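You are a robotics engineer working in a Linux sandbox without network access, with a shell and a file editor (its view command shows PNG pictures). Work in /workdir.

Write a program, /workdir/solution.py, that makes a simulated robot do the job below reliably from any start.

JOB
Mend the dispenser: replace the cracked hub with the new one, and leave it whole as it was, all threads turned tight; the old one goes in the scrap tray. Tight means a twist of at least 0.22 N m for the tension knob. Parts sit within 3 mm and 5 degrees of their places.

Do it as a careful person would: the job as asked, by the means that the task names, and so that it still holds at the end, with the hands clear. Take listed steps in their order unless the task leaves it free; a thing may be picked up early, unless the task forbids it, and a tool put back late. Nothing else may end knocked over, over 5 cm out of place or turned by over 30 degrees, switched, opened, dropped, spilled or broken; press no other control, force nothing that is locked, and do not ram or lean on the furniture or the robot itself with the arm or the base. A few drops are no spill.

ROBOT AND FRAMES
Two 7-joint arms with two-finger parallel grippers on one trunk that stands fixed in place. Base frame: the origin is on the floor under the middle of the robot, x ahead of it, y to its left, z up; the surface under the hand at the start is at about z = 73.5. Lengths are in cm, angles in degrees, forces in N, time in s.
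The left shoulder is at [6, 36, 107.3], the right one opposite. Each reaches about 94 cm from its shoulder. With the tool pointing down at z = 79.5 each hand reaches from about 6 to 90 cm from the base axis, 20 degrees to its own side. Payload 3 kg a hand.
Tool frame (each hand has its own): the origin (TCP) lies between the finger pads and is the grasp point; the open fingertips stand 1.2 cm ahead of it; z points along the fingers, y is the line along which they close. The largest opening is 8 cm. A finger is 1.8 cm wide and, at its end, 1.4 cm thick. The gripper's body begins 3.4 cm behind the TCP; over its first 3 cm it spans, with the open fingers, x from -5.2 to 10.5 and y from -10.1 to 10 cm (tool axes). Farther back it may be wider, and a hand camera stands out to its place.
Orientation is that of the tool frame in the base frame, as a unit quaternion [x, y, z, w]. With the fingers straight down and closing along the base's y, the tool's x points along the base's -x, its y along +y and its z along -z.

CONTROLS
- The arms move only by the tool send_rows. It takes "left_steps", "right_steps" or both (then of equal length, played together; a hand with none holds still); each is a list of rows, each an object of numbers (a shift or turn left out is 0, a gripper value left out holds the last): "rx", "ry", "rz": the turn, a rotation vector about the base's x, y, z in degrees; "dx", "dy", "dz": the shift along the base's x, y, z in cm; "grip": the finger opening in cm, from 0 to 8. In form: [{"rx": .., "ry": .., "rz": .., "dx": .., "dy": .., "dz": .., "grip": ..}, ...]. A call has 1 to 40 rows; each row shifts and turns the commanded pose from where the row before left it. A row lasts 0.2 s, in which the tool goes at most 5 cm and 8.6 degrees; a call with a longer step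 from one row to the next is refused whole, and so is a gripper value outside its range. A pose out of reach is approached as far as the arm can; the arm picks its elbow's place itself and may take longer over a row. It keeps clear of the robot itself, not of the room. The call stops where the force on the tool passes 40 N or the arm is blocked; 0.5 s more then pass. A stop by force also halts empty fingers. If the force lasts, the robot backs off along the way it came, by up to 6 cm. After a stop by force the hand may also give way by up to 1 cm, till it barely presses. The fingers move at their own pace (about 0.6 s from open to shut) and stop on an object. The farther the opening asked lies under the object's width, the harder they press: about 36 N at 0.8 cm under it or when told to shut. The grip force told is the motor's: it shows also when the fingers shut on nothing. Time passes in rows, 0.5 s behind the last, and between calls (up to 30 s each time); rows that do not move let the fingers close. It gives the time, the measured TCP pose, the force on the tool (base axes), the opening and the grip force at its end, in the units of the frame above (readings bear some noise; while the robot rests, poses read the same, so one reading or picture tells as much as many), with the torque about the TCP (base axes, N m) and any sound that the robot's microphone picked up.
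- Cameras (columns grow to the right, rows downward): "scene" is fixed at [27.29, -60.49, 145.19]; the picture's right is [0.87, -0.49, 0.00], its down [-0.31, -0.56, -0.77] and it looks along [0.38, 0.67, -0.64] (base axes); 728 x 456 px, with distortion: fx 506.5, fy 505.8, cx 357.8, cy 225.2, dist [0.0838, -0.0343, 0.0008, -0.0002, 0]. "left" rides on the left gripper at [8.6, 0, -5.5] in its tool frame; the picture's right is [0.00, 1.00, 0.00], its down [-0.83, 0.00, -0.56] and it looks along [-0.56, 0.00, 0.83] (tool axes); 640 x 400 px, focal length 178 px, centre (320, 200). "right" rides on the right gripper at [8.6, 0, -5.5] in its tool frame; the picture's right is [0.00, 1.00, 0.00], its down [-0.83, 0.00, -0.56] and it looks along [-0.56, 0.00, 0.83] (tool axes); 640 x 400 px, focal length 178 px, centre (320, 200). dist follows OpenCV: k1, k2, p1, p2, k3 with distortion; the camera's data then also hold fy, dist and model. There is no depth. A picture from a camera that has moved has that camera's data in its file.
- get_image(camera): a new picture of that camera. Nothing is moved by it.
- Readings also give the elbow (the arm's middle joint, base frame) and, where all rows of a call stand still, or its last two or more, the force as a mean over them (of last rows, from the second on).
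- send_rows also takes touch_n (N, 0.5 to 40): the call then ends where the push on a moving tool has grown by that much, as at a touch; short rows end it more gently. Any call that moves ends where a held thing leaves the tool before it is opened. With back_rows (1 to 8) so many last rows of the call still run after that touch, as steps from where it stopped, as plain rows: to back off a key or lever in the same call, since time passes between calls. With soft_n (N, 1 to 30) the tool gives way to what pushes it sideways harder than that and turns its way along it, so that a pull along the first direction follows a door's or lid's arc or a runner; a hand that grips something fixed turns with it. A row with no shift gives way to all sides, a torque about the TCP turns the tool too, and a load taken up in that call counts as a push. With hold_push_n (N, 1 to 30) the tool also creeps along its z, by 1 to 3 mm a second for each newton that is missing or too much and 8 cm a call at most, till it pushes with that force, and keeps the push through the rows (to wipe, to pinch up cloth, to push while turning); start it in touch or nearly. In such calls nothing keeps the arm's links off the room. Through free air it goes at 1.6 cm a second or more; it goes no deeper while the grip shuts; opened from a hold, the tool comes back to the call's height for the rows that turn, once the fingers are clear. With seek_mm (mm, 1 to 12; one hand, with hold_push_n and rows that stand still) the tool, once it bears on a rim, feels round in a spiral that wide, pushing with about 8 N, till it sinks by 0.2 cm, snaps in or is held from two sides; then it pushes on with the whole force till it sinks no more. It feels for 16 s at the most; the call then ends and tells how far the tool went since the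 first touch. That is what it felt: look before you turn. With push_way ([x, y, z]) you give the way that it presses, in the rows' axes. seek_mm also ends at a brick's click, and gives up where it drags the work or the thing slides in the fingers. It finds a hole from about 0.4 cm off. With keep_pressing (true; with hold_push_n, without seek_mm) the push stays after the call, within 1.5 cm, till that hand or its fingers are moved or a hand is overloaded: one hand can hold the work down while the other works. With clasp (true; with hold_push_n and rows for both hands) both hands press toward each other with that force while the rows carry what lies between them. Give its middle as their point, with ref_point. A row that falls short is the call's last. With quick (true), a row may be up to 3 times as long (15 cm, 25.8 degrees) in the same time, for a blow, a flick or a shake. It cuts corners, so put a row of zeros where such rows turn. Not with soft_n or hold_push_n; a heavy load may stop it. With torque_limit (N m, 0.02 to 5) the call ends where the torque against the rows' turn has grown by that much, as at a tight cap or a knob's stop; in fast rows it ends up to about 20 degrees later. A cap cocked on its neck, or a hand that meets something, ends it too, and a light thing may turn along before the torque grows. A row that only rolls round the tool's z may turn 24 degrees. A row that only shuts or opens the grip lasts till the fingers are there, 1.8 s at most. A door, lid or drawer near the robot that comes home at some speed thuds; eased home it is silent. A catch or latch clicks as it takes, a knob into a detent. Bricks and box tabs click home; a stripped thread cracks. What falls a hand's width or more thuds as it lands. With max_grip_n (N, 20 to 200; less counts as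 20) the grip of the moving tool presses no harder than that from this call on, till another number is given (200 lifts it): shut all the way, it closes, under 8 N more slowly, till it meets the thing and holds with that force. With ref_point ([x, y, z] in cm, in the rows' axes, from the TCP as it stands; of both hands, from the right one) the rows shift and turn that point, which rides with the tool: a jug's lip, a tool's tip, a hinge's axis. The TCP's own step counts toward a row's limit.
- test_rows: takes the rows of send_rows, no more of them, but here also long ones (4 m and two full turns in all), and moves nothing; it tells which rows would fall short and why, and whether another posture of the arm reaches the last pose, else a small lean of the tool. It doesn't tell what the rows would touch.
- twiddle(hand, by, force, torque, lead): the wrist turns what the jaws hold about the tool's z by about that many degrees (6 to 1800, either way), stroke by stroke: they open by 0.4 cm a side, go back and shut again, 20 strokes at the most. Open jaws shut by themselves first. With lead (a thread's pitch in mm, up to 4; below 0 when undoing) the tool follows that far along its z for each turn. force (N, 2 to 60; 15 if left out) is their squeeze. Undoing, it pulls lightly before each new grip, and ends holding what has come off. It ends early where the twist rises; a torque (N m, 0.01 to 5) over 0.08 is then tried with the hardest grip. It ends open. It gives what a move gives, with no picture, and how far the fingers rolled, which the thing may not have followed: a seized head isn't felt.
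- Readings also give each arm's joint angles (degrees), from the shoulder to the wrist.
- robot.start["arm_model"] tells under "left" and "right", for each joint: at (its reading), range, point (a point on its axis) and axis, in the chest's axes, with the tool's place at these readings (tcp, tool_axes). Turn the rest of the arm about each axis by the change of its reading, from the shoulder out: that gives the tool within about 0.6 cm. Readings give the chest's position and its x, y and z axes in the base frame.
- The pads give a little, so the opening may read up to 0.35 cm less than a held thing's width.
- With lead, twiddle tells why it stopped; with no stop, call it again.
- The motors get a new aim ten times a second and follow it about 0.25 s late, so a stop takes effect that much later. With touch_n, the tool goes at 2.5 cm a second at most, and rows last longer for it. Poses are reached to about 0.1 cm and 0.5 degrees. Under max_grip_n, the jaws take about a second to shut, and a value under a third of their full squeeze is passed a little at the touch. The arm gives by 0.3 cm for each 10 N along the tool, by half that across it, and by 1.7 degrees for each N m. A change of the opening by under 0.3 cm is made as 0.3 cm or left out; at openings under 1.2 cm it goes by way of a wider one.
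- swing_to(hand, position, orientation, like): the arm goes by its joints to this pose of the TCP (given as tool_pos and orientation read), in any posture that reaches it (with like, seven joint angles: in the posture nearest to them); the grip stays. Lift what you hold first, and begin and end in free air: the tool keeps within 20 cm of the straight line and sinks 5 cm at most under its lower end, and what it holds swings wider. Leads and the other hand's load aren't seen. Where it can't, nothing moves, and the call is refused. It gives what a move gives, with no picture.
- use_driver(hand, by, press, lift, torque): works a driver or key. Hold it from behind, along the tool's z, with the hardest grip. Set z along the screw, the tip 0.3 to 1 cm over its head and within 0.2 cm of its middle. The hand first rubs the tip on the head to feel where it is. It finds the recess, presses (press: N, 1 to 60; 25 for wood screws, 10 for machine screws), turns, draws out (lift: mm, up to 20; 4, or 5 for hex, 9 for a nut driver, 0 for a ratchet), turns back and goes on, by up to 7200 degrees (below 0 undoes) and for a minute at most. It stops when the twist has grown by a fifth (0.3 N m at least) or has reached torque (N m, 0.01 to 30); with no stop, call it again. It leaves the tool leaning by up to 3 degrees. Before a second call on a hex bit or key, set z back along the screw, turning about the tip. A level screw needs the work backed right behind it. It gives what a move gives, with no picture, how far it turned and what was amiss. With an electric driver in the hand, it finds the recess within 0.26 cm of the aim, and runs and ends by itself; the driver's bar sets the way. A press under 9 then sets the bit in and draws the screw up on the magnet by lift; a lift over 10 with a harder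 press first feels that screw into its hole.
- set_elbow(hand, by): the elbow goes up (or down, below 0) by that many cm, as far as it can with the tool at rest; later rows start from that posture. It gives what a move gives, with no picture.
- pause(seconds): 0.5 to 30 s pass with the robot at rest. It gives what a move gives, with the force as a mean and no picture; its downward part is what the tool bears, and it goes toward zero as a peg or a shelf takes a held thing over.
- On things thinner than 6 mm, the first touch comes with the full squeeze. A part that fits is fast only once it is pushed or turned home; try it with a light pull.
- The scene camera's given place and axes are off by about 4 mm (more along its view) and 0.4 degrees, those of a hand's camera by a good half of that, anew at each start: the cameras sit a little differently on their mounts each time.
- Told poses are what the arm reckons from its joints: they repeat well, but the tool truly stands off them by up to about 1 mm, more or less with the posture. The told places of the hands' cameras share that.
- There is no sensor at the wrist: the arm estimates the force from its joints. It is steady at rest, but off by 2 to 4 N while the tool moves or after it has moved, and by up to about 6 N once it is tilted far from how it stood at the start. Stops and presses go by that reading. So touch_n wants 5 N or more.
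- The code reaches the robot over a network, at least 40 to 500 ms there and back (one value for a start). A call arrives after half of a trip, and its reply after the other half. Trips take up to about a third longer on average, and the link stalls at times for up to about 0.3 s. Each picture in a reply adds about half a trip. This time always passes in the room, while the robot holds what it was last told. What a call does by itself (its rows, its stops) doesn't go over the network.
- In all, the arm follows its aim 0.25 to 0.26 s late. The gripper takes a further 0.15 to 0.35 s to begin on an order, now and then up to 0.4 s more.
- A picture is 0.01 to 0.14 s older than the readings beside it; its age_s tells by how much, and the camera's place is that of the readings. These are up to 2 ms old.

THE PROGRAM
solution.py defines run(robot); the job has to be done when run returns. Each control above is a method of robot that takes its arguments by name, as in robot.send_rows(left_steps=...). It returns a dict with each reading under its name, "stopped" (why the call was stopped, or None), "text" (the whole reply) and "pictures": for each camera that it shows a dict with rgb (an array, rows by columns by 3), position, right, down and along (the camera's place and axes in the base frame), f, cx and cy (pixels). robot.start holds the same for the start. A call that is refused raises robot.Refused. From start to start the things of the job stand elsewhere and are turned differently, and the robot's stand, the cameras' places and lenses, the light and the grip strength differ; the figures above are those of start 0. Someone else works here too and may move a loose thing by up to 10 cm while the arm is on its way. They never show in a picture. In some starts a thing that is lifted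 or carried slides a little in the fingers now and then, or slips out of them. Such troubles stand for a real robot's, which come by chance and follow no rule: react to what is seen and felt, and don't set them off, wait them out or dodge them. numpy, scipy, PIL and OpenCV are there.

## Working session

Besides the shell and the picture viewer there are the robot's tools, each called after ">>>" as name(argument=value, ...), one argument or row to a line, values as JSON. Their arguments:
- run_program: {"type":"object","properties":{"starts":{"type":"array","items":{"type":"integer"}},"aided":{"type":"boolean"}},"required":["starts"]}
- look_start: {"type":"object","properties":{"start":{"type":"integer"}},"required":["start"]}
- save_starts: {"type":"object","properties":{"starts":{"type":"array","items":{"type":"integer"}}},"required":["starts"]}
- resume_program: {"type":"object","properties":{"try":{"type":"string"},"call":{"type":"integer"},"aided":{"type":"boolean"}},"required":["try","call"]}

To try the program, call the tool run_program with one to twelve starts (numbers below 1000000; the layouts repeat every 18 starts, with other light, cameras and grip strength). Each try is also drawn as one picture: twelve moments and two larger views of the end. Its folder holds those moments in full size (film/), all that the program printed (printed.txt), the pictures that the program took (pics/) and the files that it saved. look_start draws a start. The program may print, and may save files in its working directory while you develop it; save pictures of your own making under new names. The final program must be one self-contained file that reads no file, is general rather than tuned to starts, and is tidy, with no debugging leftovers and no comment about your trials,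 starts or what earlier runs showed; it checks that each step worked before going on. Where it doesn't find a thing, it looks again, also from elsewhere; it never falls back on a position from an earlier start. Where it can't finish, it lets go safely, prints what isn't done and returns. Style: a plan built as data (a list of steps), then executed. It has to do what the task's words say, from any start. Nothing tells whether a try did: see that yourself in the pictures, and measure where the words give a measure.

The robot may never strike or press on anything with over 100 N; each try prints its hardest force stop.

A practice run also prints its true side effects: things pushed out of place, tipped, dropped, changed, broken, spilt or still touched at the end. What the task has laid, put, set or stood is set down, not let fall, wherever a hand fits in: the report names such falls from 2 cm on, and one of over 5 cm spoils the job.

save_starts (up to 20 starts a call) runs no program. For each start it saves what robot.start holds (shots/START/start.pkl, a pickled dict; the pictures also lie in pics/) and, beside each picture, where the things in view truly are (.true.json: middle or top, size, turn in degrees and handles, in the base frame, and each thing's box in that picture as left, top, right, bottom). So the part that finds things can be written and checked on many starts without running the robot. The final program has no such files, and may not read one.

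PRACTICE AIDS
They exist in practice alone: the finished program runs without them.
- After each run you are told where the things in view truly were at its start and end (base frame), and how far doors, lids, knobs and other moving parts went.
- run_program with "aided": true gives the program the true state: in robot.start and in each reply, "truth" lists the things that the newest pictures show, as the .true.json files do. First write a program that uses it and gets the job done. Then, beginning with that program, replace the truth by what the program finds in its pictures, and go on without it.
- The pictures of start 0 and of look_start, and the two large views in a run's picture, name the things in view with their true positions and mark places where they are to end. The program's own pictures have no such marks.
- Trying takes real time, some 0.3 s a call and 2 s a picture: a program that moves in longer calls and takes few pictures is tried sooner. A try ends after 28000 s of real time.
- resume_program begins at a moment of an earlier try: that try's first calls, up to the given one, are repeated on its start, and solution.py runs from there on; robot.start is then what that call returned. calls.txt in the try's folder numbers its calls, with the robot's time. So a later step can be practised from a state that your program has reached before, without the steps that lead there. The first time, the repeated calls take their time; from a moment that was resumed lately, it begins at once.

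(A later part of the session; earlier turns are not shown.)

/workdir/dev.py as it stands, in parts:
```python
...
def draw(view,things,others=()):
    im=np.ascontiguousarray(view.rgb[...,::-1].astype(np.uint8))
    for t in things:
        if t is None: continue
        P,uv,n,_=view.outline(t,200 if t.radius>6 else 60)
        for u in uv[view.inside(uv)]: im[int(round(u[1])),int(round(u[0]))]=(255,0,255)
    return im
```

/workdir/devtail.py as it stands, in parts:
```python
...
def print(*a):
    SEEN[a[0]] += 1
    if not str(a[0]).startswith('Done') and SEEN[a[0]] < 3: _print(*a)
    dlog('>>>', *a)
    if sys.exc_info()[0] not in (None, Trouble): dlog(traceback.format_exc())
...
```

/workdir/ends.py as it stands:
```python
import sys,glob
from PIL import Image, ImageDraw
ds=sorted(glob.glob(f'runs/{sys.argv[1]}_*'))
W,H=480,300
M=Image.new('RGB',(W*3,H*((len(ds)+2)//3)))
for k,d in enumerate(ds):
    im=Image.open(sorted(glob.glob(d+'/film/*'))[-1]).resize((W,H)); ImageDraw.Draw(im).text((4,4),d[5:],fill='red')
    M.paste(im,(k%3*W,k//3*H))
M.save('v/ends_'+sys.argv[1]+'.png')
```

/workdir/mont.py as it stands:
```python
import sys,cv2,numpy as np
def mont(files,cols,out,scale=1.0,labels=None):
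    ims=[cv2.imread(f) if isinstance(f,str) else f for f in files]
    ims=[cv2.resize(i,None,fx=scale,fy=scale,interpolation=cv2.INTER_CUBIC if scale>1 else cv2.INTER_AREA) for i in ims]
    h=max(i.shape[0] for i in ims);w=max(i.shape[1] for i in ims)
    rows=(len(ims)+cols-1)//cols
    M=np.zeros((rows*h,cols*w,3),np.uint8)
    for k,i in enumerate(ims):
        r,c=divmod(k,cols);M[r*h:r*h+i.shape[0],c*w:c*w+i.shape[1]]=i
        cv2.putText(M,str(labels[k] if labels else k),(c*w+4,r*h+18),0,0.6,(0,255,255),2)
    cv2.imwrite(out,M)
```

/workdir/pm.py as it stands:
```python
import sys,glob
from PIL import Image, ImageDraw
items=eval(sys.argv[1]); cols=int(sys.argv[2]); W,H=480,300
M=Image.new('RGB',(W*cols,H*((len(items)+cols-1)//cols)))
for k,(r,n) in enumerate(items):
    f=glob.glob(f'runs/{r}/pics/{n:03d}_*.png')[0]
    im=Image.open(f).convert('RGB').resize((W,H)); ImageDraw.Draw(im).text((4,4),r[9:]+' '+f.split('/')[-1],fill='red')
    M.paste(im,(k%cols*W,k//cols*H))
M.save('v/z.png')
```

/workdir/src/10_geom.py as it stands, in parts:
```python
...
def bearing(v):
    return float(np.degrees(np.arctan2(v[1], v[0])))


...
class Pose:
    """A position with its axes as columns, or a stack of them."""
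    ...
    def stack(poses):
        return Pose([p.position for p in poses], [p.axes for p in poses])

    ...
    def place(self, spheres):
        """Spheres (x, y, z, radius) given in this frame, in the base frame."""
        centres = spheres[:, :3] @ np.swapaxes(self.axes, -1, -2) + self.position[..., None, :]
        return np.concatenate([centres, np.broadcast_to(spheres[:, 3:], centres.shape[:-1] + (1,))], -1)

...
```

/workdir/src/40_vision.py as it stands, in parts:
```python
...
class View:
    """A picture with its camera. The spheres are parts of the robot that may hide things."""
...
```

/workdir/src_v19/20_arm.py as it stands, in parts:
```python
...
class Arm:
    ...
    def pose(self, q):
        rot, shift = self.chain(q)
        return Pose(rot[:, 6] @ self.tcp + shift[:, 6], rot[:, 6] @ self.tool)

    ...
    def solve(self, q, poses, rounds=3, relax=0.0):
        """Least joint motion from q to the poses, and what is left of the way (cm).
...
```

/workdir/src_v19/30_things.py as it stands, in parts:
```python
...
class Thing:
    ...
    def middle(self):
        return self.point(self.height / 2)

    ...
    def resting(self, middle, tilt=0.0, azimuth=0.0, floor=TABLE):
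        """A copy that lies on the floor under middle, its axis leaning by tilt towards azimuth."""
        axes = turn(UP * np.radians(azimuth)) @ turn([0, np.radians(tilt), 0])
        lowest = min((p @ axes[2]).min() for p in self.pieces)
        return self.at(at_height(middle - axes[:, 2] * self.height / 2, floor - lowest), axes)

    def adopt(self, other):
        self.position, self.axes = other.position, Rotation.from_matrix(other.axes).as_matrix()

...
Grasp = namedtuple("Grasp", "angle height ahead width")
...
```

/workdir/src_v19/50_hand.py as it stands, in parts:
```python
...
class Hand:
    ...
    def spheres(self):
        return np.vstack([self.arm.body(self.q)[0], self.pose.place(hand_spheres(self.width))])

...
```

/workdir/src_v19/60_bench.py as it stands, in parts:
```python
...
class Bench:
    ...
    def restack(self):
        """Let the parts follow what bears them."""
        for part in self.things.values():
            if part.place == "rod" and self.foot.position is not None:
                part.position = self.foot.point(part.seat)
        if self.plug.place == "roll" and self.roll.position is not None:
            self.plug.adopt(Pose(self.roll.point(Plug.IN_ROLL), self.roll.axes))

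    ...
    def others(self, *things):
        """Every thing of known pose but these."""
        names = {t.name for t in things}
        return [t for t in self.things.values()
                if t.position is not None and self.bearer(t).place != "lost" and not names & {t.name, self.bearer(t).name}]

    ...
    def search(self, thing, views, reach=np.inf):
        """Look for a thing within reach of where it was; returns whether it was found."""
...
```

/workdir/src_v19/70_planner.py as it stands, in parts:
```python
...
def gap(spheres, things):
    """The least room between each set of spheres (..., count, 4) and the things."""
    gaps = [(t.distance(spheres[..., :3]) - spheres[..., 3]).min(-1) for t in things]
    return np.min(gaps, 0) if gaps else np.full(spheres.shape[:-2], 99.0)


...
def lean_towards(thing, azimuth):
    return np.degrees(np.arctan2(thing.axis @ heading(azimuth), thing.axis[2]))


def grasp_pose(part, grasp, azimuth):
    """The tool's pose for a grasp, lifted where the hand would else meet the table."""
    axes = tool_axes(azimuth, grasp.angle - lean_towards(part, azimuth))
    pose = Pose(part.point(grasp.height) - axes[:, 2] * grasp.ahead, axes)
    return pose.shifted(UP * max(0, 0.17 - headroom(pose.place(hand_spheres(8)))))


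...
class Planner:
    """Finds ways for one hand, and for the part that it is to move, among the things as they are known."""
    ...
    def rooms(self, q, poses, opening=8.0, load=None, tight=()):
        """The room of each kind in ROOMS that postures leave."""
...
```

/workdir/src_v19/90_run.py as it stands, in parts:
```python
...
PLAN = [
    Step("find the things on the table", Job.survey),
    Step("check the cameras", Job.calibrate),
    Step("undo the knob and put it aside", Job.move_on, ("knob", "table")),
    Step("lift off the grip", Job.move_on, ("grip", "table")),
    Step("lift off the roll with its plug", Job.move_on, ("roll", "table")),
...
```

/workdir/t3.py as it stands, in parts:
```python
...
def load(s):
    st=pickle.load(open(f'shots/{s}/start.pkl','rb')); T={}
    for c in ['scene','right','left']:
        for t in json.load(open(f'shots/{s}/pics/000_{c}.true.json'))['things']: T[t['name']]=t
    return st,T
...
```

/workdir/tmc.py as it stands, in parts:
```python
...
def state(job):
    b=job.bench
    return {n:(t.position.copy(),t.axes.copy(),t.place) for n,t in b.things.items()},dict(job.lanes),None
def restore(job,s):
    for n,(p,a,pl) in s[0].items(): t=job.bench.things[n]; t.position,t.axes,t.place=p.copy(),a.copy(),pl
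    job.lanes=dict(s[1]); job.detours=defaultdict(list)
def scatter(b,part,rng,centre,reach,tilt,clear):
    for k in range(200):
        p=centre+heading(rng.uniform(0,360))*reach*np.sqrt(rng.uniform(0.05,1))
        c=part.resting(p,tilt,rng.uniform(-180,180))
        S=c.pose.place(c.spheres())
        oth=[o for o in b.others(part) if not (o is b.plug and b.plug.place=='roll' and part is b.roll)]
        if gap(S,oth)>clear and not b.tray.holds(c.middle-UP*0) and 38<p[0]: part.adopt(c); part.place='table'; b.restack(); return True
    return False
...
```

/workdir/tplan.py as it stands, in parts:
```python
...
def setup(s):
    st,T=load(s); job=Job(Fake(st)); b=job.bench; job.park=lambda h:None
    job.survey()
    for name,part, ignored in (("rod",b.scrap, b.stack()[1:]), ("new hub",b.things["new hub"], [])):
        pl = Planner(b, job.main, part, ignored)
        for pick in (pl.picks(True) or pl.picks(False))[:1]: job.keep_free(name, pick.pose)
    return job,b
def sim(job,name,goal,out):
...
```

>>> run_program(
  starts=[2000,2001,2002,2003,2004,2005,2006,2007,2008,2009,2010,2011],
)

```text
start 2000: the program ran to its end; ended at 837 s after 265 calls; force stops 0; side effects: none; picture: runs/029_start2000/film.png
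truly, at the start (base frame, cm): dispenser foot middle [63.7, 6.6, 83.3], turned -17.0 degrees; hub middle [78.3, -8.4, 75.0], turned 43.0 degrees; green film roll middle [63.7, 6.6, 80.0], turned -17.0 degrees; black roll plug middle [63.7, 6.6, 83.3], turned -17.0 degrees; dispenser grip middle [63.7, 6.6, 88.5], turned -17.0 degrees; tension knob middle [63.7, 6.6, 93.6], turned -17.0 degrees; cracked hub middle [63.7, 6.6, 76.7], turned -17.0 degrees; scrap top [61.0, -21.0, 73.9], turned -90.0 degrees; scrap tray middle [61.0, -21.0, 75.2], turned -90.0 degrees
truly, at the end (base frame, cm): dispenser foot middle [63.6, 6.5, 83.3], turned -16.0 degrees; hub middle [63.6, 6.5, 76.7], turned 29.0 degrees; green film roll middle [63.6, 6.5, 80.0], turned -40.0 degrees; black roll plug middle [63.6, 6.5, 83.3], turned 2.0 degrees; dispenser grip middle [63.6, 6.5, 88.5], turned 72.0 degrees; tension knob middle [63.6, 6.5, 93.6], turned 42.0 degrees; cracked hub middle [60.9, -21.8, 75.4], turned -13.0 degrees; scrap top [61.0, -21.0, 73.9], turned -90.0 degrees
Done: find the things on the table.
The new hub has been moved.
While trying to check the cameras: things were moved while the cameras were being checked.
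Done: check the cameras.
The new hub has been moved.
While trying to undo the knob and put it aside: things are no longer where the move was planned for.
Done: undo the knob and put it aside.
Done: lift off the grip.
Done: lift off the roll with its plug.
Done: put the cracked hub in the scrap tray.
Done: fit the new hub.
Done: fit the roll.
Done: fit the plug.
Done: fit the grip.
While trying to screw the knob on tight: the left arm does not find the knob where it was.
Done: screw the knob on tight.
Done: lift the empty hands clear.
Done: put down what is still held.
Done: take the hands away.

start 2001: the program ran to its end; ended at 855 s after 262 calls; force stops 0; side effects: none; picture: runs/029_start2001/film.png
truly, at the start (base frame, cm): dispenser foot middle [73.9, 25.3, 83.3], turned -88.0 degrees; hub middle [61.1, 11.5, 75.0], turned 118.0 degrees; green film roll middle [73.9, 25.3, 80.0], turned -88.0 degrees; black roll plug middle [73.9, 25.3, 83.3], turned -88.0 degrees; dispenser grip middle [73.9, 25.3, 88.5], turned -88.0 degrees; tension knob middle [73.9, 25.3, 93.6], turned -88.0 degrees; cracked hub middle [73.9, 25.3, 76.7], turned -88.0 degrees; scrap top [71.0, -16.0, 73.9], turned -90.0 degrees; scrap tray middle [71.0, -16.0, 75.2], turned -90.0 degrees
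truly, at the end (base frame, cm): dispenser foot middle [73.9, 25.3, 83.3], turned -90.0 degrees; hub middle [73.9, 25.3, 76.7], turned 117.0 degrees; green film roll middle [73.9, 25.3, 80.0], turned -56.0 degrees; black roll plug middle [73.9, 25.3, 83.3], turned -12.0 degrees; dispenser grip middle [73.9, 25.3, 88.5], turned 16.0 degrees; tension knob middle [73.9, 25.3, 93.6], turned 140.0 degrees; cracked hub middle [71.0, -16.1, 75.4], turned -123.0 degrees; scrap top [71.0, -16.0, 73.9], turned -90.0 degrees
Done: find the things on the table.
Done: check the cameras.
Done: undo the knob and put it aside.
Done: lift off the grip.
Done: lift off the roll with its plug.
While trying to put the cracked hub in the scrap tray: the cracked hub has slipped out of the jaws.
Done: put the cracked hub in the scrap tray.
Done: fit the new hub.
Done: fit the roll.
Done: fit the plug.
Done: fit the grip.
While trying to screw the knob on tight: the knob has slipped out of the jaws.
Done: screw the knob on tight.
Done: lift the empty hands clear.
Done: put down what is still held.
Done: take the hands away.

start 2002: the program ran to its end; ended at 685 s after 219 calls; force stops 0; side effects: none; picture: runs/029_start2002/film.png
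truly, at the start (base frame, cm): dispenser foot middle [55.7, 17.2, 83.3], turned -76.0 degrees; hub middle [72.7, 7.3, 75.0], turned -127.0 degrees; green film roll middle [55.7, 17.2, 80.0], turned -76.0 degrees; black roll plug middle [55.7, 17.2, 83.3], turned -76.0 degrees; dispenser grip middle [55.7, 17.2, 88.5], turned -76.0 degrees; tension knob middle [55.7, 17.2, 93.6], turned -76.0 degrees; cracked hub middle [55.7, 17.2, 76.7], turned -76.0 degrees; scrap top [58.8, -5.5, 73.9], turned 167.0 degrees; scrap tray middle [58.8, -5.5, 75.2], turned 167.0 degrees
truly, at the end (base frame, cm): dispenser foot middle [55.7, 17.1, 83.3], turned -76.0 degrees; hub middle [55.8, 17.2, 76.7], turned -173.0 degrees; green film roll middle [55.8, 17.1, 80.0], turned -41.0 degrees; black roll plug middle [55.8, 17.1, 83.3], turned 3.0 degrees; dispenser grip middle [55.7, 17.2, 88.5], turned 32.0 degrees; tension knob middle [55.7, 17.1, 93.6], turned 158.0 degrees; cracked hub middle [59.2, -5.4, 75.4], turned -103.0 degrees; scrap top [58.8, -5.5, 73.9], turned 167.0 degrees
Done: find the things on the table.
Done: check the cameras.
Done: undo the knob and put it aside.
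Done: lift off the grip.
Done: lift off the roll with its plug.
Done: put the cracked hub in the scrap tray.
Done: fit the new hub.
Done: fit the roll.
Done: fit the plug.
Done: fit the grip.
Done: screw the knob on tight.
Done: lift the empty hands clear.
Done: put down what is still held.
Done: take the hands away.

start 2003: the program ran to its end; ended at 1243 s after 474 calls; force stops 0; side effects: none; picture: runs/029_start2003/film.png
truly, at the start (base frame, cm): dispenser foot middle [80.2, 32.2, 83.3], turned -134.0 degrees; hub middle [79.5, 13.2, 75.0], turned 175.0 degrees; green film roll middle [80.2, 32.2, 80.0], turned -134.0 degrees; black roll plug middle [80.2, 32.2, 83.3], turned -134.0 degrees; dispenser grip middle [80.2, 32.2, 88.5], turned -134.0 degrees; tension knob middle [80.2, 32.2, 93.6], turned -134.0 degrees; cracked hub middle [80.2, 32.2, 76.7], turned -134.0 degrees; scrap top [85.7, -7.2, 73.9], turned 62.0 degrees; scrap tray middle [85.7, -7.2, 75.2], turned 62.0 degrees
truly, at the end (base frame, cm): dispenser foot middle [80.1, 32.2, 83.3], turned -133.0 degrees; hub middle [80.1, 32.2, 76.7], turned 175.0 degrees; green film roll middle [80.1, 32.2, 80.0], turned -135.0 degrees; black roll plug middle [80.1, 32.2, 83.3], turned 175.0 degrees; dispenser grip middle [84.1, 23.9, 75.1], turned -45.0 degrees; tension knob middle [59.0, 35.1, 74.8], turned -128.0 degrees; cracked hub middle [85.1, -7.7, 75.4], turned 157.0 degrees; scrap top [85.7, -7.2, 73.9], turned 62.0 degrees
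Done: find the things on the table.
Done: check the cameras.
Done: undo the knob and put it aside.
While trying to lift off the grip: the grip has slipped out of the jaws.
Done: lift off the grip.
While trying to lift off the roll with its plug: the roll has slid in the jaws.
Done: lift off the roll with its plug.
While trying to put the cracked hub in the scrap tray: the cracked hub has slipped out of the jaws.
While trying to put the cracked hub in the scrap tray: the cracked hub did not stay where it was put.
Done: put the cracked hub in the scrap tray.
Done: fit the new hub.
While trying to fit the roll: the plug is no longer in the roll.
Done: fit the roll.
Done: fit the plug.
While trying to fit the grip: no way was found to move the grip.
While trying to fit the grip: no way was found to move the grip.
While trying to fit the grip: no way was found to move the grip.
While trying to fit the grip: no way was found to move the grip.
While trying to fit the grip: no way was found to move the grip.
While trying to fit the grip: no way was found to move the grip.
While trying to fit the grip: no way was found to move the grip.
While trying to fit the grip: no way was found to move the grip.
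While trying to fit the grip: no way was found to move the grip.
While trying to fit the grip: no way was found to move the grip.
While trying to fit the grip: no way was found to move the grip.
While trying to fit the grip: no way was found to move the grip.
While trying to fit the grip: no way was found to move the grip.
While trying to fit the grip: no way was found to move the grip.
While trying to fit the grip: no way was found to move the grip.
Done: lift the empty hands clear.
Done: put down what is still held.
Done: take the hands away.
Not done: fit the grip; screw the knob on tight.

start 2004: the program ran to its end; ended at 715 s after 238 calls; force stops 0; side effects: none; picture: runs/029_start2004/film.png
truly, at the start (base frame, cm): dispenser foot middle [72.2, 19.6, 83.3], turned -145.0 degrees; hub middle [75.6, -0.4, 75.0], turned -158.0 degrees; green film roll middle [72.2, 19.6, 80.0], turned -145.0 degrees; black roll plug middle [72.2, 19.6, 83.3], turned -145.0 degrees; dispenser grip middle [72.2, 19.6, 88.5], turned -145.0 degrees; tension knob middle [72.2, 19.6, 93.6], turned -145.0 degrees; cracked hub middle [72.2, 19.6, 76.7], turned -145.0 degrees; scrap top [66.0, -16.0, 73.9], turned -90.0 degrees; scrap tray middle [66.0, -16.0, 75.2], turned -90.0 degrees
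truly, at the end (base frame, cm): dispenser foot middle [72.2, 19.6, 83.3], turned -147.0 degrees; hub middle [72.2, 19.6, 76.7], turned -146.0 degrees; green film roll middle [72.3, 19.5, 80.0], turned -170.0 degrees; black roll plug middle [72.2, 19.5, 83.3], turned -129.0 degrees; dispenser grip middle [72.2, 19.6, 88.5], turned -42.0 degrees; tension knob middle [72.2, 19.6, 93.6], turned 94.0 degrees; cracked hub middle [66.2, -16.5, 75.4], turned -150.0 degrees; scrap top [66.0, -16.0, 73.9], turned -90.0 degrees
Done: find the things on the table.
Done: check the cameras.
Done: undo the knob and put it aside.
Done: lift off the grip.
Done: lift off the roll with its plug.
Done: put the cracked hub in the scrap tray.
Done: fit the new hub.
Done: fit the roll.
Done: fit the plug.
Done: fit the grip.
Done: screw the knob on tight.
Done: lift the empty hands clear.
Done: put down what is still held.
Done: take the hands away.

start 2005: the program ran to its end; ended at 680 s after 219 calls; force stops 0; side effects: none; picture: runs/029_start2005/film.png
truly, at the start (base frame, cm): dispenser foot middle [64.2, 13.0, 83.3], turned -104.0 degrees; hub middle [79.3, 23.0, 75.0], turned 151.0 degrees; green film roll middle [64.2, 13.0, 80.0], turned -104.0 degrees; black roll plug middle [64.2, 13.0, 83.3], turned -104.0 degrees; dispenser grip middle [64.2, 13.0, 88.5], turned -104.0 degrees; tension knob middle [64.2, 13.0, 93.6], turned -104.0 degrees; cracked hub middle [64.2, 13.0, 76.7], turned -104.0 degrees; scrap top [66.0, -11.0, 73.9], turned -90.0 degrees; scrap tray middle [66.0, -11.0, 75.2], turned -90.0 degrees
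truly, at the end (base frame, cm): dispenser foot middle [64.3, 13.0, 83.3], turned -107.0 degrees; hub middle [64.3, 13.0, 76.7], turned 118.0 degrees; green film roll middle [64.4, 13.0, 80.0], turned -133.0 degrees; black roll plug middle [64.3, 12.9, 83.3], turned -95.0 degrees; dispenser grip middle [64.3, 13.0, 88.5], turned -12.0 degrees; tension knob middle [64.3, 13.0, 93.6], turned -52.0 degrees; cracked hub middle [66.2, -10.8, 75.4], turned -104.0 degrees; scrap top [66.0, -11.0, 73.9], turned -90.0 degrees
Done: find the things on the table.
Done: check the cameras.
Done: undo the knob and put it aside.
Done: lift off the grip.
Done: lift off the roll with its plug.
Done: put the cracked hub in the scrap tray.
Done: fit the new hub.
Done: fit the roll.
Done: fit the plug.
Done: fit the grip.
Done: screw the knob on tight.
Done: lift the empty hands clear.
Done: put down what is still held.
Done: take the hands away.

start 2006: the program ran to its end; ended at 1048 s after 345 calls; force stops 0; side effects: none; picture: runs/029_start2006/film.png
truly, at the start (base frame, cm): dispenser foot middle [68.7, 19.6, 83.3], turned -71.0 degrees; hub middle [79.2, -0.1, 75.0], turned 38.0 degrees; green film roll middle [68.7, 19.6, 80.0], turned -71.0 degrees; black roll plug middle [68.7, 19.6, 83.3], turned -71.0 degrees; dispenser grip middle [68.7, 19.6, 88.5], turned -71.0 degrees; tension knob middle [68.7, 19.6, 93.6], turned -71.0 degrees; cracked hub middle [68.7, 19.6, 76.7], turned -71.0 degrees; scrap top [71.0, -16.0, 73.9], turned -90.0 degrees; scrap tray middle [71.0, -16.0, 75.2], turned -90.0 degrees
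truly, at the end (base frame, cm): dispenser foot middle [68.7, 19.5, 83.3], turned -75.0 degrees; hub middle [68.7, 19.5, 76.7], turned 51.0 degrees; green film roll middle [68.6, 19.5, 80.0], turned -63.0 degrees; black roll plug middle [68.6, 19.5, 83.3], turned -57.0 degrees; dispenser grip middle [68.7, 19.5, 88.5], turned 34.0 degrees; tension knob middle [68.7, 19.5, 93.6], turned 165.0 degrees; cracked hub middle [71.1, -15.9, 75.4], turned -96.0 degrees; scrap top [71.0, -16.0, 73.9], turned -90.0 degrees
Done: find the things on the table.
Done: check the cameras.
Done: undo the knob and put it aside.
Done: lift off the grip.
Done: lift off the roll with its plug.
Done: put the cracked hub in the scrap tray.
Done: fit the new hub.
While trying to fit the roll: the roll has slipped out of the jaws.
Done: fit the roll.
Done: fit the plug.
Done: fit the grip.
Done: screw the knob on tight.
Done: lift the empty hands clear.
Done: put down what is still held.
Done: take the hands away.

start 2007: the program ran to its end; ended at 1219 s after 474 calls; force stops 0; side effects: none; picture: runs/029_start2007/film.png
truly, at the start (base frame, cm): dispenser foot middle [69.6, 21.2, 83.3], turned -121.0 degrees; hub middle [78.0, 6.6, 75.0], turned -13.0 degrees; green film roll middle [69.6, 21.2, 80.0], turned -121.0 degrees; black roll plug middle [69.6, 21.2, 83.3], turned -121.0 degrees; dispenser grip middle [69.6, 21.2, 88.5], turned -121.0 degrees; tension knob middle [69.6, 21.2, 93.6], turned -121.0 degrees; cracked hub middle [69.6, 21.2, 76.7], turned -121.0 degrees; scrap top [66.0, -11.0, 73.9], turned -90.0 degrees; scrap tray middle [66.0, -11.0, 75.2], turned -90.0 degrees
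truly, at the end (base frame, cm): dispenser foot middle [69.5, 21.1, 83.3], turned -118.0 degrees; hub middle [69.6, 21.2, 76.7], turned -41.0 degrees; green film roll middle [69.6, 21.1, 80.0], turned -27.0 degrees; black roll plug middle [69.6, 21.2, 83.3], turned -91.0 degrees; dispenser grip middle [69.6, 21.2, 88.5], turned 90.0 degrees; tension knob middle [69.5, 21.1, 93.6], turned 115.0 degrees; cracked hub middle [66.0, -11.2, 75.4], turned -125.0 degrees; scrap top [66.0, -11.0, 73.9], turned -90.0 degrees
Done: find the things on the table.
Done: check the cameras.
Done: undo the knob and put it aside.
While trying to lift off the grip: the grip has slipped out of the jaws.
Done: lift off the grip.
Done: lift off the roll with its plug.
Done: put the cracked hub in the scrap tray.
Done: fit the new hub.
While trying to fit the roll: the roll has slipped out of the jaws.
While trying to fit the roll: the roll has slipped out of the jaws.
While trying to fit the roll: the roll has slid in the jaws.
Done: fit the roll.
While trying to fit the plug: the plug has slipped out of the jaws.
While trying to fit the plug: the plug has slipped out of the jaws.
Done: fit the plug.
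Done: fit the grip.
Done: screw the knob on tight.
Done: lift the empty hands clear.
Done: put down what is still held.
Done: take the hands away.

start 2008: the program ran to its end; ended at 770 s after 240 calls; force stops 0; side effects: none; picture: runs/029_start2008/film.png
truly, at the start (base frame, cm): dispenser foot middle [60.4, 8.1, 83.3], turned -114.0 degrees; hub middle [68.7, -7.6, 75.0], turned 84.0 degrees; green film roll middle [60.4, 8.1, 80.0], turned -114.0 degrees; black roll plug middle [60.4, 8.1, 83.3], turned -114.0 degrees; dispenser grip middle [60.4, 8.1, 88.5], turned -114.0 degrees; tension knob middle [60.3, 8.1, 93.6], turned -114.0 degrees; cracked hub middle [60.4, 8.1, 76.7], turned -114.0 degrees; scrap top [56.0, -26.0, 73.9], turned -90.0 degrees; scrap tray middle [56.0, -26.0, 75.2], turned -90.0 degrees; leaflet middle [89.1, 0.8, 86.8], turned -94.0 degrees
truly, at the end (base frame, cm): dispenser foot middle [60.4, 8.1, 83.3], turned -117.0 degrees; hub middle [60.4, 8.1, 76.7], turned 66.0 degrees; green film roll middle [60.4, 8.0, 80.0], turned -141.0 degrees; black roll plug middle [60.4, 8.0, 83.3], turned -100.0 degrees; dispenser grip middle [60.4, 8.1, 88.5], turned -29.0 degrees; tension knob middle [60.4, 8.1, 93.6], turned -64.0 degrees; cracked hub middle [56.4, -26.3, 75.4], turned -106.0 degrees; scrap top [56.0, -26.0, 73.9], turned -90.0 degrees
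Done: find the things on the table.
Done: check the cameras.
Done: undo the knob and put it aside.
Done: lift off the grip.
Done: lift off the roll with its plug.
Done: put the cracked hub in the scrap tray.
Done: fit the new hub.
Done: fit the roll.
Done: fit the plug.
Done: fit the grip.
Done: screw the knob on tight.
Done: lift the empty hands clear.
Done: put down what is still held.
Done: take the hands away.

start 2009: the program ran to its end; ended at 823 s after 240 calls; force stops 0; side effects: none; picture: runs/029_start2009/film.png
truly, at the start (base frame, cm): dispenser foot middle [69.2, 10.0, 83.3], turned -72.0 degrees; hub middle [79.7, -6.4, 75.0], turned -38.0 degrees; green film roll middle [69.2, 10.0, 80.0], turned -72.0 degrees; black roll plug middle [69.2, 10.0, 83.3], turned -72.0 degrees; dispenser grip middle [69.2, 10.0, 88.5], turned -72.0 degrees; tension knob middle [69.2, 10.0, 93.6], turned -72.0 degrees; cracked hub middle [69.2, 10.0, 76.7], turned -72.0 degrees; scrap top [66.0, -16.0, 73.9], turned -90.0 degrees; scrap tray middle [66.0, -16.0, 75.2], turned -90.0 degrees
truly, at the end (base frame, cm): dispenser foot middle [69.2, 10.0, 83.3], turned -73.0 degrees; hub middle [69.2, 10.1, 76.7], turned -69.0 degrees; green film roll middle [69.2, 10.0, 80.0], turned -81.0 degrees; black roll plug middle [69.2, 10.0, 83.3], turned -41.0 degrees; dispenser grip middle [69.2, 10.0, 88.5], turned 24.0 degrees; tension knob middle [69.2, 10.0, 93.6], turned -11.0 degrees; cracked hub middle [66.0, -16.5, 75.4], turned -73.0 degrees; scrap top [66.0, -15.9, 73.9], turned -90.0 degrees
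Done: find the things on the table.
Done: check the cameras.
Done: undo the knob and put it aside.
Done: lift off the grip.
Done: lift off the roll with its plug.
Done: put the cracked hub in the scrap tray.
Done: fit the new hub.
Done: fit the roll.
Done: fit the plug.
Done: fit the grip.
Done: screw the knob on tight.
Done: lift the empty hands clear.
Done: put down what is still held.
Done: take the hands away.

start 2010: the program ran to its end; ended at 691 s after 221 calls; force stops 0; side effects: none; picture: runs/029_start2010/film.png
truly, at the start (base frame, cm): dispenser foot middle [64.2, 8.3, 83.3], turned -99.0 degrees; hub middle [85.5, 19.0, 75.0], turned 138.0 degrees; green film roll middle [64.2, 8.3, 80.0], turned -99.0 degrees; black roll plug middle [64.2, 8.3, 83.3], turned -99.0 degrees; dispenser grip middle [64.2, 8.3, 88.5], turned -99.0 degrees; tension knob middle [64.2, 8.3, 93.6], turned -99.0 degrees; cracked hub middle [64.2, 8.3, 76.7], turned -99.0 degrees; scrap top [66.0, -16.0, 73.9], turned -90.0 degrees; scrap tray middle [66.0, -16.0, 75.2], turned -90.0 degrees
truly, at the end (base frame, cm): dispenser foot middle [64.1, 8.3, 83.3], turned -94.0 degrees; hub middle [64.2, 8.3, 76.7], turned 82.0 degrees; green film roll middle [64.2, 8.3, 80.0], turned -132.0 degrees; black roll plug middle [64.2, 8.3, 83.3], turned -92.0 degrees; dispenser grip middle [64.1, 8.3, 88.5], turned 3.0 degrees; tension knob middle [64.1, 8.3, 93.6], turned -36.0 degrees; cracked hub middle [65.9, -16.2, 75.4], turned -104.0 degrees; scrap top [66.0, -16.0, 73.9], turned -90.0 degrees
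Done: find the things on the table.
Done: check the cameras.
Done: undo the knob and put it aside.
Done: lift off the grip.
Done: lift off the roll with its plug.
Done: put the cracked hub in the scrap tray.
Done: fit the new hub.
Done: fit the roll.
Done: fit the plug.
Done: fit the grip.
Done: screw the knob on tight.
Done: lift the empty hands clear.
Done: put down what is still held.
Done: take the hands away.

start 2011: the program ran to its end; ended at 738 s after 241 calls; force stops 0; side effects: none; picture: runs/029_start2011/film.png
truly, at the start (base frame, cm): dispenser foot middle [67.2, -1.6, 83.3], turned -73.0 degrees; hub middle [87.1, -10.4, 75.0], turned -88.0 degrees; green film roll middle [67.2, -1.6, 80.0], turned -73.0 degrees; black roll plug middle [67.2, -1.6, 83.3], turned -73.0 degrees; dispenser grip middle [67.2, -1.6, 88.5], turned -73.0 degrees; tension knob middle [67.2, -1.6, 93.6], turned -73.0 degrees; cracked hub middle [67.2, -1.6, 76.7], turned -73.0 degrees; scrap top [71.0, -26.0, 73.9], turned -90.0 degrees; scrap tray middle [71.0, -26.0, 75.2], turned -90.0 degrees
truly, at the end (base frame, cm): dispenser foot middle [67.2, -1.6, 83.3], turned -75.0 degrees; hub middle [67.2, -1.6, 76.7], turned -43.0 degrees; green film roll middle [67.2, -1.7, 80.0], turned -54.0 degrees; black roll plug middle [67.2, -1.6, 83.3], turned -9.0 degrees; dispenser grip middle [67.1, -1.6, 88.5], turned 135.0 degrees; tension knob middle [67.2, -1.6, 93.6], turned 164.0 degrees; cracked hub middle [70.7, -26.1, 75.4], turned -71.0 degrees; scrap top [71.0, -26.0, 73.9], turned -90.0 degrees
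Done: find the things on the table.
Done: check the cameras.
Done: undo the knob and put it aside.
Done: lift off the grip.
Done: lift off the roll with its plug.
Done: put the cracked hub in the scrap tray.
Done: fit the new hub.
Done: fit the roll.
Done: fit the plug.
Done: fit the grip.
Done: screw the knob on tight.
Done: lift the empty hands clear.
Done: put down what is still held.
Done: take the hands away.
```

View /workdir/runs/029_start2003/film.png

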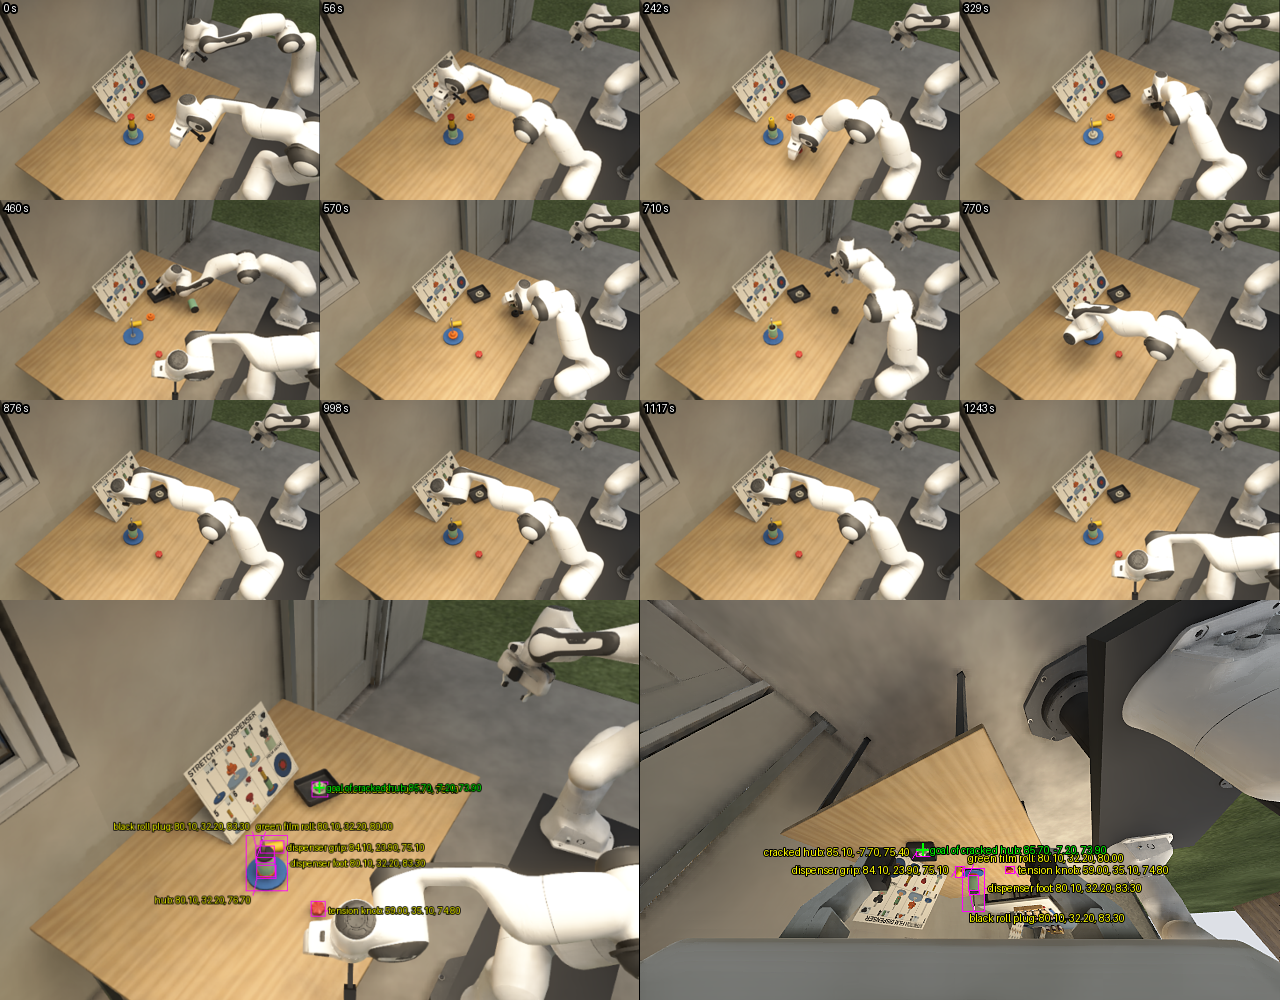

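```bash
cd /workdir
ls runs/029_start2003/pics | grep scene.png | tr '\n' ' ' | sed 's/_scene.png//g'
```

```text
000 025 030 053 063 076 081 092 096 106 119 135 147 155 161 171 174 196 204 210 213 235 245 263 273 282 292 295 317 330 343 356 369 382 395 408 421 434 447 460 473 486 
```

```bash
cd /workdir; python3 pm.py "[('029_start2003',n) for n in (317,)]" 1; ls runs/029_start2003/pics | grep png | sed -n '128,140p' | tr '\n' ' '; cat tmc.py | head -50; cat dev.py
```

```text
366_left.png 369_scene.png 370_left.png 371_right.png 374_left.png 379_left.png 382_scene.png 383_left.png 384_right.png 387_left.png 392_left.png 395_scene.png 396_left.png # Monte Carlo: moved or toppled parts at the refit stage
from tplan import *
import copy,os
def state(job):
    b=job.bench
    return {n:(t.position.copy(),t.axes.copy(),t.place) for n,t in b.things.items()},dict(job.lanes),None
def restore(job,s):
    for n,(p,a,pl) in s[0].items(): t=job.bench.things[n]; t.position,t.axes,t.place=p.copy(),a.copy(),pl
    job.lanes=dict(s[1]); job.detours=defaultdict(list)
def scatter(b,part,rng,centre,reach,tilt,clear):
    for k in range(200):
        p=centre+heading(rng.uniform(0,360))*reach*np.sqrt(rng.uniform(0.05,1))
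        c=part.resting(p,tilt,rng.uniform(-180,180))
        S=c.pose.place(c.spheres())
        oth=[o for o in b.others(part) if not (o is b.plug and b.plug.place=='roll' and part is b.roll)]
        if gap(S,oth)>clear and not b.tray.holds(c.middle-UP*0) and 38<p[0]: part.adopt(c); part.place='table'; b.restack(); return True
    return False
def cases(s,seed,only=None):
    job,b=setup(s); stages={}; out=[]
    for step in PLAN[2:]:
        stages[step.arguments]=state(job); 
        if not sim(job,*step.arguments,out): print(s,'BASE',out)
    for i,(name,goal,kind) in enumerate([('new hub','rod',0),('roll','rod',0),('grip','rod',0),('knob','rod',0),('new hub','rod',125),('new hub','rod',180),('roll','rod',90),('plug','rod',58),('plug','rod',180),('plug','rod',0),('grip','rod',90),('knob','rod',47),('knob','rod',180),('cracked hub','tray',0),('cracked hub','tray',125),('cracked hub','tray',180),('knob','rod',90)]):
        if only is not None and i not in only: continue
        rng=np.random.default_rng([s,seed,i])
        restore(job,stages[(name,goal)]); part=b.things[name]
        home=stages[('roll','rod')][0]['roll'][0] if name=='plug' else b.tray.position if name=='cracked hub' else part.position
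        moved=kind==0 and name not in('plug','cracked hub')
        centre=home if moved else home+(b.foot.position-home)*rng.uniform(0,1)
        if not scatter(b,part,rng,centre,10 if moved else 12,kind,2.0 if moved else 0.3): continue
        yield job,b,i,name,goal,kind
if __name__=='__main__':
  for s in eval(sys.argv[1]):
    for job,b,i,name,goal,kind in cases(s,int(sys.argv[2]),eval(sys.argv[3]) if len(sys.argv)>3 else None):
        part=b.things[name]; t0=time.time(); out=[]; S=part.pose.place(part.spheres())
        near=min(b.others(part),key=lambda o:gap(S,[o])); d=f'{s} c{i} {name} t{kind} at {part.middle[:2].round(0)} az {bearing(part.axis):.0f} near {near.name} {gap(S,[near]):.1f}'
        ok=sim(job,name,goal,out)
        print('OK  ' if ok else 'FAIL',d,' | '.join(out),'%.0fs'%(time.time()-t0),flush=True)
import pickle,json,time,glob,sys
exec(''.join(open(f).read() for f in sorted(glob.glob('/workdir/src/[1-9]*.py'))))
from t3 import load
def views_of(st):
    S=[]
    for h in('left','right'):
        a=Arm(st['arm_model'][h],np.array(st['chest position']),st['chest axes']); q=st[h+'_joint angles']
        S+= [a.body(q)[0],a.pose(q)[0].place(hand_spheres(8))]
    return [View(p,c,np.vstack(S)) for c,p in st['pictures'].items()]
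def draw(view,things,others=()):
    im=np.ascontiguousarray(view.rgb[...,::-1].astype(np.uint8))
    for t in things:
        if t is None: continue
        P,uv,n,_=view.outline(t,200 if t.radius>6 else 60)
        for u in uv[view.inside(uv)]: im[int(round(u[1])),int(round(u[0]))]=(255,0,255)
    return im
```

>>> save_starts(
  starts=[2003],
)

```text
shots/2003: start.pkl, pics/000_scene.true.json, pics/000_right.true.json, pics/000_left.true.json
```

```bash
cd /workdir; cat tplan.py | head -60; cat > t31.py <<'E'
from tplan import *
job,b=setup(2003)
def pic(n,c):
    p=json.load(open(f'runs/029_start2003/pics/{n}_{c}.json')); p['rgb']=cv2.imread(f'runs/029_start2003/pics/{n}_{c}.png')[...,::-1]
    return View(p,c,np.zeros((0,4)))
g=b.things['grip']; k=b.knob
k.adopt(k.resting(np.array([59,35.1,0]))); k.place='table'
b.things['new hub'].place='rod'; b.scrap.adopt(b.scrap.resting(b.tray.position,floor=73.9)); b.scrap.place='tray'; b.restack()
g.place='lost'
vs=[pic(374,'left'),pic(379,'left')]
print(b.search(g,vs), g.middle.round(1), bearing(g.axis), g.tilt, 'leaflet',b.leaflet.position.round(1),bearing(b.leaflet.axes[:,0]))
from mont import mont
mont([draw(v,[g,b.leaflet,b.foot]) for v in vs],2,'v/z.png',1.0,['a','b'])
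if __name__=='__main__':
  for hand in b.hands:
    P=Planner(b,hand,g)
    options=[(Grasp(tilt+lean_towards(g,a),g.height/2,0.2,2*g.radius),a) for a in range(-180,180,15) for tilt in(-18,0,18,34,46)]
    poses=Pose.stack([grasp_pose(g,*o) for o in options])
    q,miss=P.arm.solve(np.tile(hand.home,(len(options),1)),poses,26,0.3)
    R=P.rooms(q,poses,opening=6.9,tight=P.own+P.things)
    sh=np.minimum(R-P.least[:,None],0)/np.array([3,3,1,1,1,1,1])[:,None]
    for i in np.argsort(-sh.sum(0)+miss)[:7]: print(hand.side,options[i][1],round(options[i][0].angle-lean_towards(g,options[i][1])),R[:,i].round(1),round(miss[i],1))
E
python3 t31.py
```

```text
# offline planning test with true places, no robot
from dev import *
class Fake:
    def __init__(s,st): s.start=st
def setup(s):
    st,T=load(s); job=Job(Fake(st)); b=job.bench; job.park=lambda h:None
    job.survey()
    for name,part, ignored in (("rod",b.scrap, b.stack()[1:]), ("new hub",b.things["new hub"], [])):
        pl = Planner(b, job.main, part, ignored)
        for pick in (pl.picks(True) or pl.picks(False))[:1]: job.keep_free(name, pick.pose)
    return job,b
def sim(job,name,goal,out):
    b=job.bench; part=b.things[name]
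    for k in range(7):
        if b.bearer(part).place==goal: return True
        pick,place=job.choose(part,goal)
        if pick is None:
            pick=min((p for h in b.hands for p in Planner(b,h,part).drags()),key=lambda p:p.cost,default=None) if part.place=='table' else None
            if pick is None: out.append('NOWAY'); return False
            part.position=part.position+pick.onward.position-pick.pose.position; b.restack(); out.append(f'DRAG {pick.hand.side[0]} {pick.cost:.1f}'); continue
        pl=Planner(b,pick.hand,part)
        put=job.plan_put(pick.hand,part,place,pick.q_onward,pick.onward,pick.pose.inner(part.pose),pick.grasp.width)
        out.append(f'{name[:3]}>{place[:3]} {pick.hand.side[0]} {pick.cost:.1f}+{put.cost:.1f}'+(f' t{put.spot.tilt:.0f}' if place!='rod' and put.spot.tilt>1 else ''))
        tilt=min(part.rests,key=lambda r:abs(r-put.spot.tilt))
        part.adopt(part.resting(put.spot.middle,tilt,bearing(put.spot.axis)) if place!='rod' else put.spot); part.place=place; b.restack(); job.lanes.pop(name,None); job.detours[name]+=[part.position]*(place!=goal)
        if place=='table': job.keep_free(name,put.route[-1])
    out.append('FAIL endless'); return False
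if __name__=='__main__':
  for s in eval(sys.argv[1]):
    t0=time.time(); job,b=setup(s); out=[f'{s} {job.main.side[0]}']
    for step in PLAN[2:]: sim(job,*step.arguments,out)
    print(' | '.join(out),'%.0fs'%(time.time()-t0),flush=True)
True [83.9 23.8 75.2] 45.064710699584346 90.00000036741355 leaflet [97.4  8.8 73.5] 2.0
left -90 0 [23.9 45.7 28.4  2.5 99.   0.3 99. ] 0.0
left 75 34 [21.5 42.5 28.2 10.5 99.  -0.2 99. ] 0.0
left -105 -18 [24.1 48.4 28.5  7.5 99.  -0.3 99. ] 0.0
left 75 18 [25.5 47.7 28.4  6.6 99.  -0.3 99. ] 0.0
left 75 0 [25.1 46.1 28.4  2.  99.  -0.3 99. ] 0.0
left -105 0 [24.4 45.9 28.4  2.4 99.  -0.3 99. ] 0.0
left 60 0 [25.  46.1 28.4  2.  99.  -0.5 99. ] 0.0
right 90 46 [16.2 48.7 28.5 11.9 99.   0.2 99. ] 13.2
right 105 34 [22.4 48.2 28.5 15.2 99.  -0.6 99. ] 16.2
right 105 46 [19.9 46.5 28.4 12.5 99.  -0.6 99. ] 16.7
right 0 18 [15.2 28.9 27.3 15.2 99.  -2.8 99. ] 13.7
right 60 46 [ 0.  28.9 27.3 12.  99.  -0.6 99. ] 15.3
right 75 46 [ 1.2 12.  25.  10.9 99.  -0.1 99. ] 11.3
right -15 0 [18.  28.9 27.3 16.5 99.  -0.6 99. ] 17.7
```

View /workdir/v/z.png

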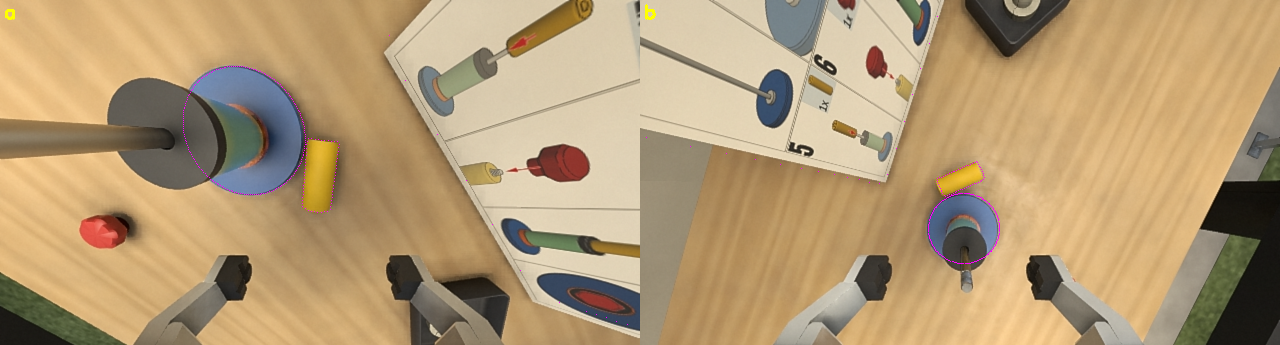

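```bash
cd /workdir; cat > tmc2.py <<'E'
# Monte Carlo: parts dropped close to the foot, the tray or the leaflet; only the first move is planned in full
from tmc import *
KINDS=[('grip','rod',90),('knob','rod',47),('new hub','rod',125),('roll','rod',90),('plug','rod',58),('cracked hub','tray',125),('grip','rod',90),('new hub','rod',180)]
def near_cases(s,seed):
    job,b=setup(s); stages={}; out=[]
    for step in PLAN[2:]:
        stages[step.arguments]=state(job); sim(job,*step.arguments,out)
    for i,(name,goal,kind) in enumerate(KINDS):
        rng=np.random.default_rng([s,seed,i]); restore(job,stages[(name,goal)]); part=b.things[name]
        for k in range(300):
            if not scatter(b,part,rng,b.foot.position,14 if i<6 else 24,kind,0.0): continue
            S=part.pose.place(part.spheres())
            if gap(S,b.others(part))<1.2: yield job,b,i,name,goal,kind; break
if __name__=='__main__':
  for s in eval(sys.argv[1]):
    for job,b,i,name,goal,kind in near_cases(s,int(sys.argv[2])):
        part=b.things[name]; t0=time.time(); out=[]; S=part.pose.place(part.spheres())
        near=min(b.others(part),key=lambda o:gap(S,[o])); d=f'{s} c{i} {name} t{kind} at {part.middle[:2].round(0)} az {bearing(part.axis):.0f} near {near.name} {gap(S,[near]):.1f}'
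        ok=sim(job,name,goal,out)
        print('OK  ' if ok else 'FAIL',d,' | '.join(out),'%.0fs'%(time.time()-t0),flush=True)
E
export OMP_NUM_THREADS=1 OPENBLAS_NUM_THREADS=1
(python3 tmc2.py "range(0,9)" 1 > /tmp/a0.txt 2>&1 &) ; timeout 570 python3 tmc2.py "range(9,18)" 1 > /tmp/b0.txt 2>&1; cat /tmp/a0.txt /tmp/b0.txt | cut -c1-4 | sort | uniq -c; grep -h FAIL /tmp/a0.txt /tmp/b0.txt | cut -c1-130 | head -30
```

```text
     24 FAIL
     75 OK  
FAIL 0 c0 grip t90 at [77.  4.] az 108 near foot 0.3 NOWAY 0s
FAIL 0 c3 roll t90 at [79. 14.] az 119 near leaflet 0.5 NOWAY 0s
FAIL 0 c5 cracked hub t125 at [76. 18.] az 109 near foot 1.1 NOWAY 0s
FAIL 0 c6 grip t90 at [79. 16.] az 86 near leaflet 1.0 NOWAY 0s
FAIL 1 c0 grip t90 at [76. 18.] az -70 near foot 0.5 NOWAY 0s
FAIL 1 c4 plug t58 at [76. 16.] az -51 near foot 1.2 NOWAY 0s
FAIL 1 c6 grip t90 at [84. 18.] az 170 near leaflet 0.3 NOWAY 0s
FAIL 2 c1 knob t47 at [72.  5.] az 8 near foot 0.3 NOWAY 0s
FAIL 2 c4 plug t58 at [75.  9.] az -68 near leaflet 0.3 NOWAY 0s
FAIL 2 c7 new hub t180 at [73.  9.] az -88 near foot 1.0 NOWAY 0s
FAIL 4 c5 cracked hub t125 at [51.  6.] az -60 near roll 1.0 NOWAY 0s
FAIL 5 c0 grip t90 at [93. 32.] az 170 near leaflet 0.8 NOWAY 0s
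FAIL 5 c6 grip t90 at [104.  33.] az -29 near leaflet 0.6 NOWAY 0s
FAIL 9 c2 new hub t125 at [80. 20.] az -3 near foot 0.7 NOWAY 0s
FAIL 10 c4 plug t58 at [68.  5.] az -101 near foot 0.1 NOWAY 0s
FAIL 11 c1 knob t47 at [78.  9.] az -80 near foot 0.9 NOWAY 0s
FAIL 11 c3 roll t90 at [81. 10.] az 146 near foot 1.0 NOWAY 0s
FAIL 12 c4 plug t58 at [74.  5.] az 114 near foot 1.0 NOWAY 0s
FAIL 13 c2 new hub t125 at [77. -2.] az 65 near foot 0.6 NOWAY 0s
FAIL 13 c5 cracked hub t125 at [75. -3.] az 174 near foot 0.9 NOWAY 0s
FAIL 14 c1 knob t47 at [81. 29.] az -75 near foot 0.3 NOWAY 0s
FAIL 14 c4 plug t58 at [84. 30.] az -134 near leaflet 0.1 NOWAY 0s
FAIL 14 c5 cracked hub t125 at [82. 32.] az 59 near foot 0.3 NOWAY 0s
FAIL 14 c7 new hub t180 at [80. 26.] az -180 near foot 0.8 NOWAY 1s
```

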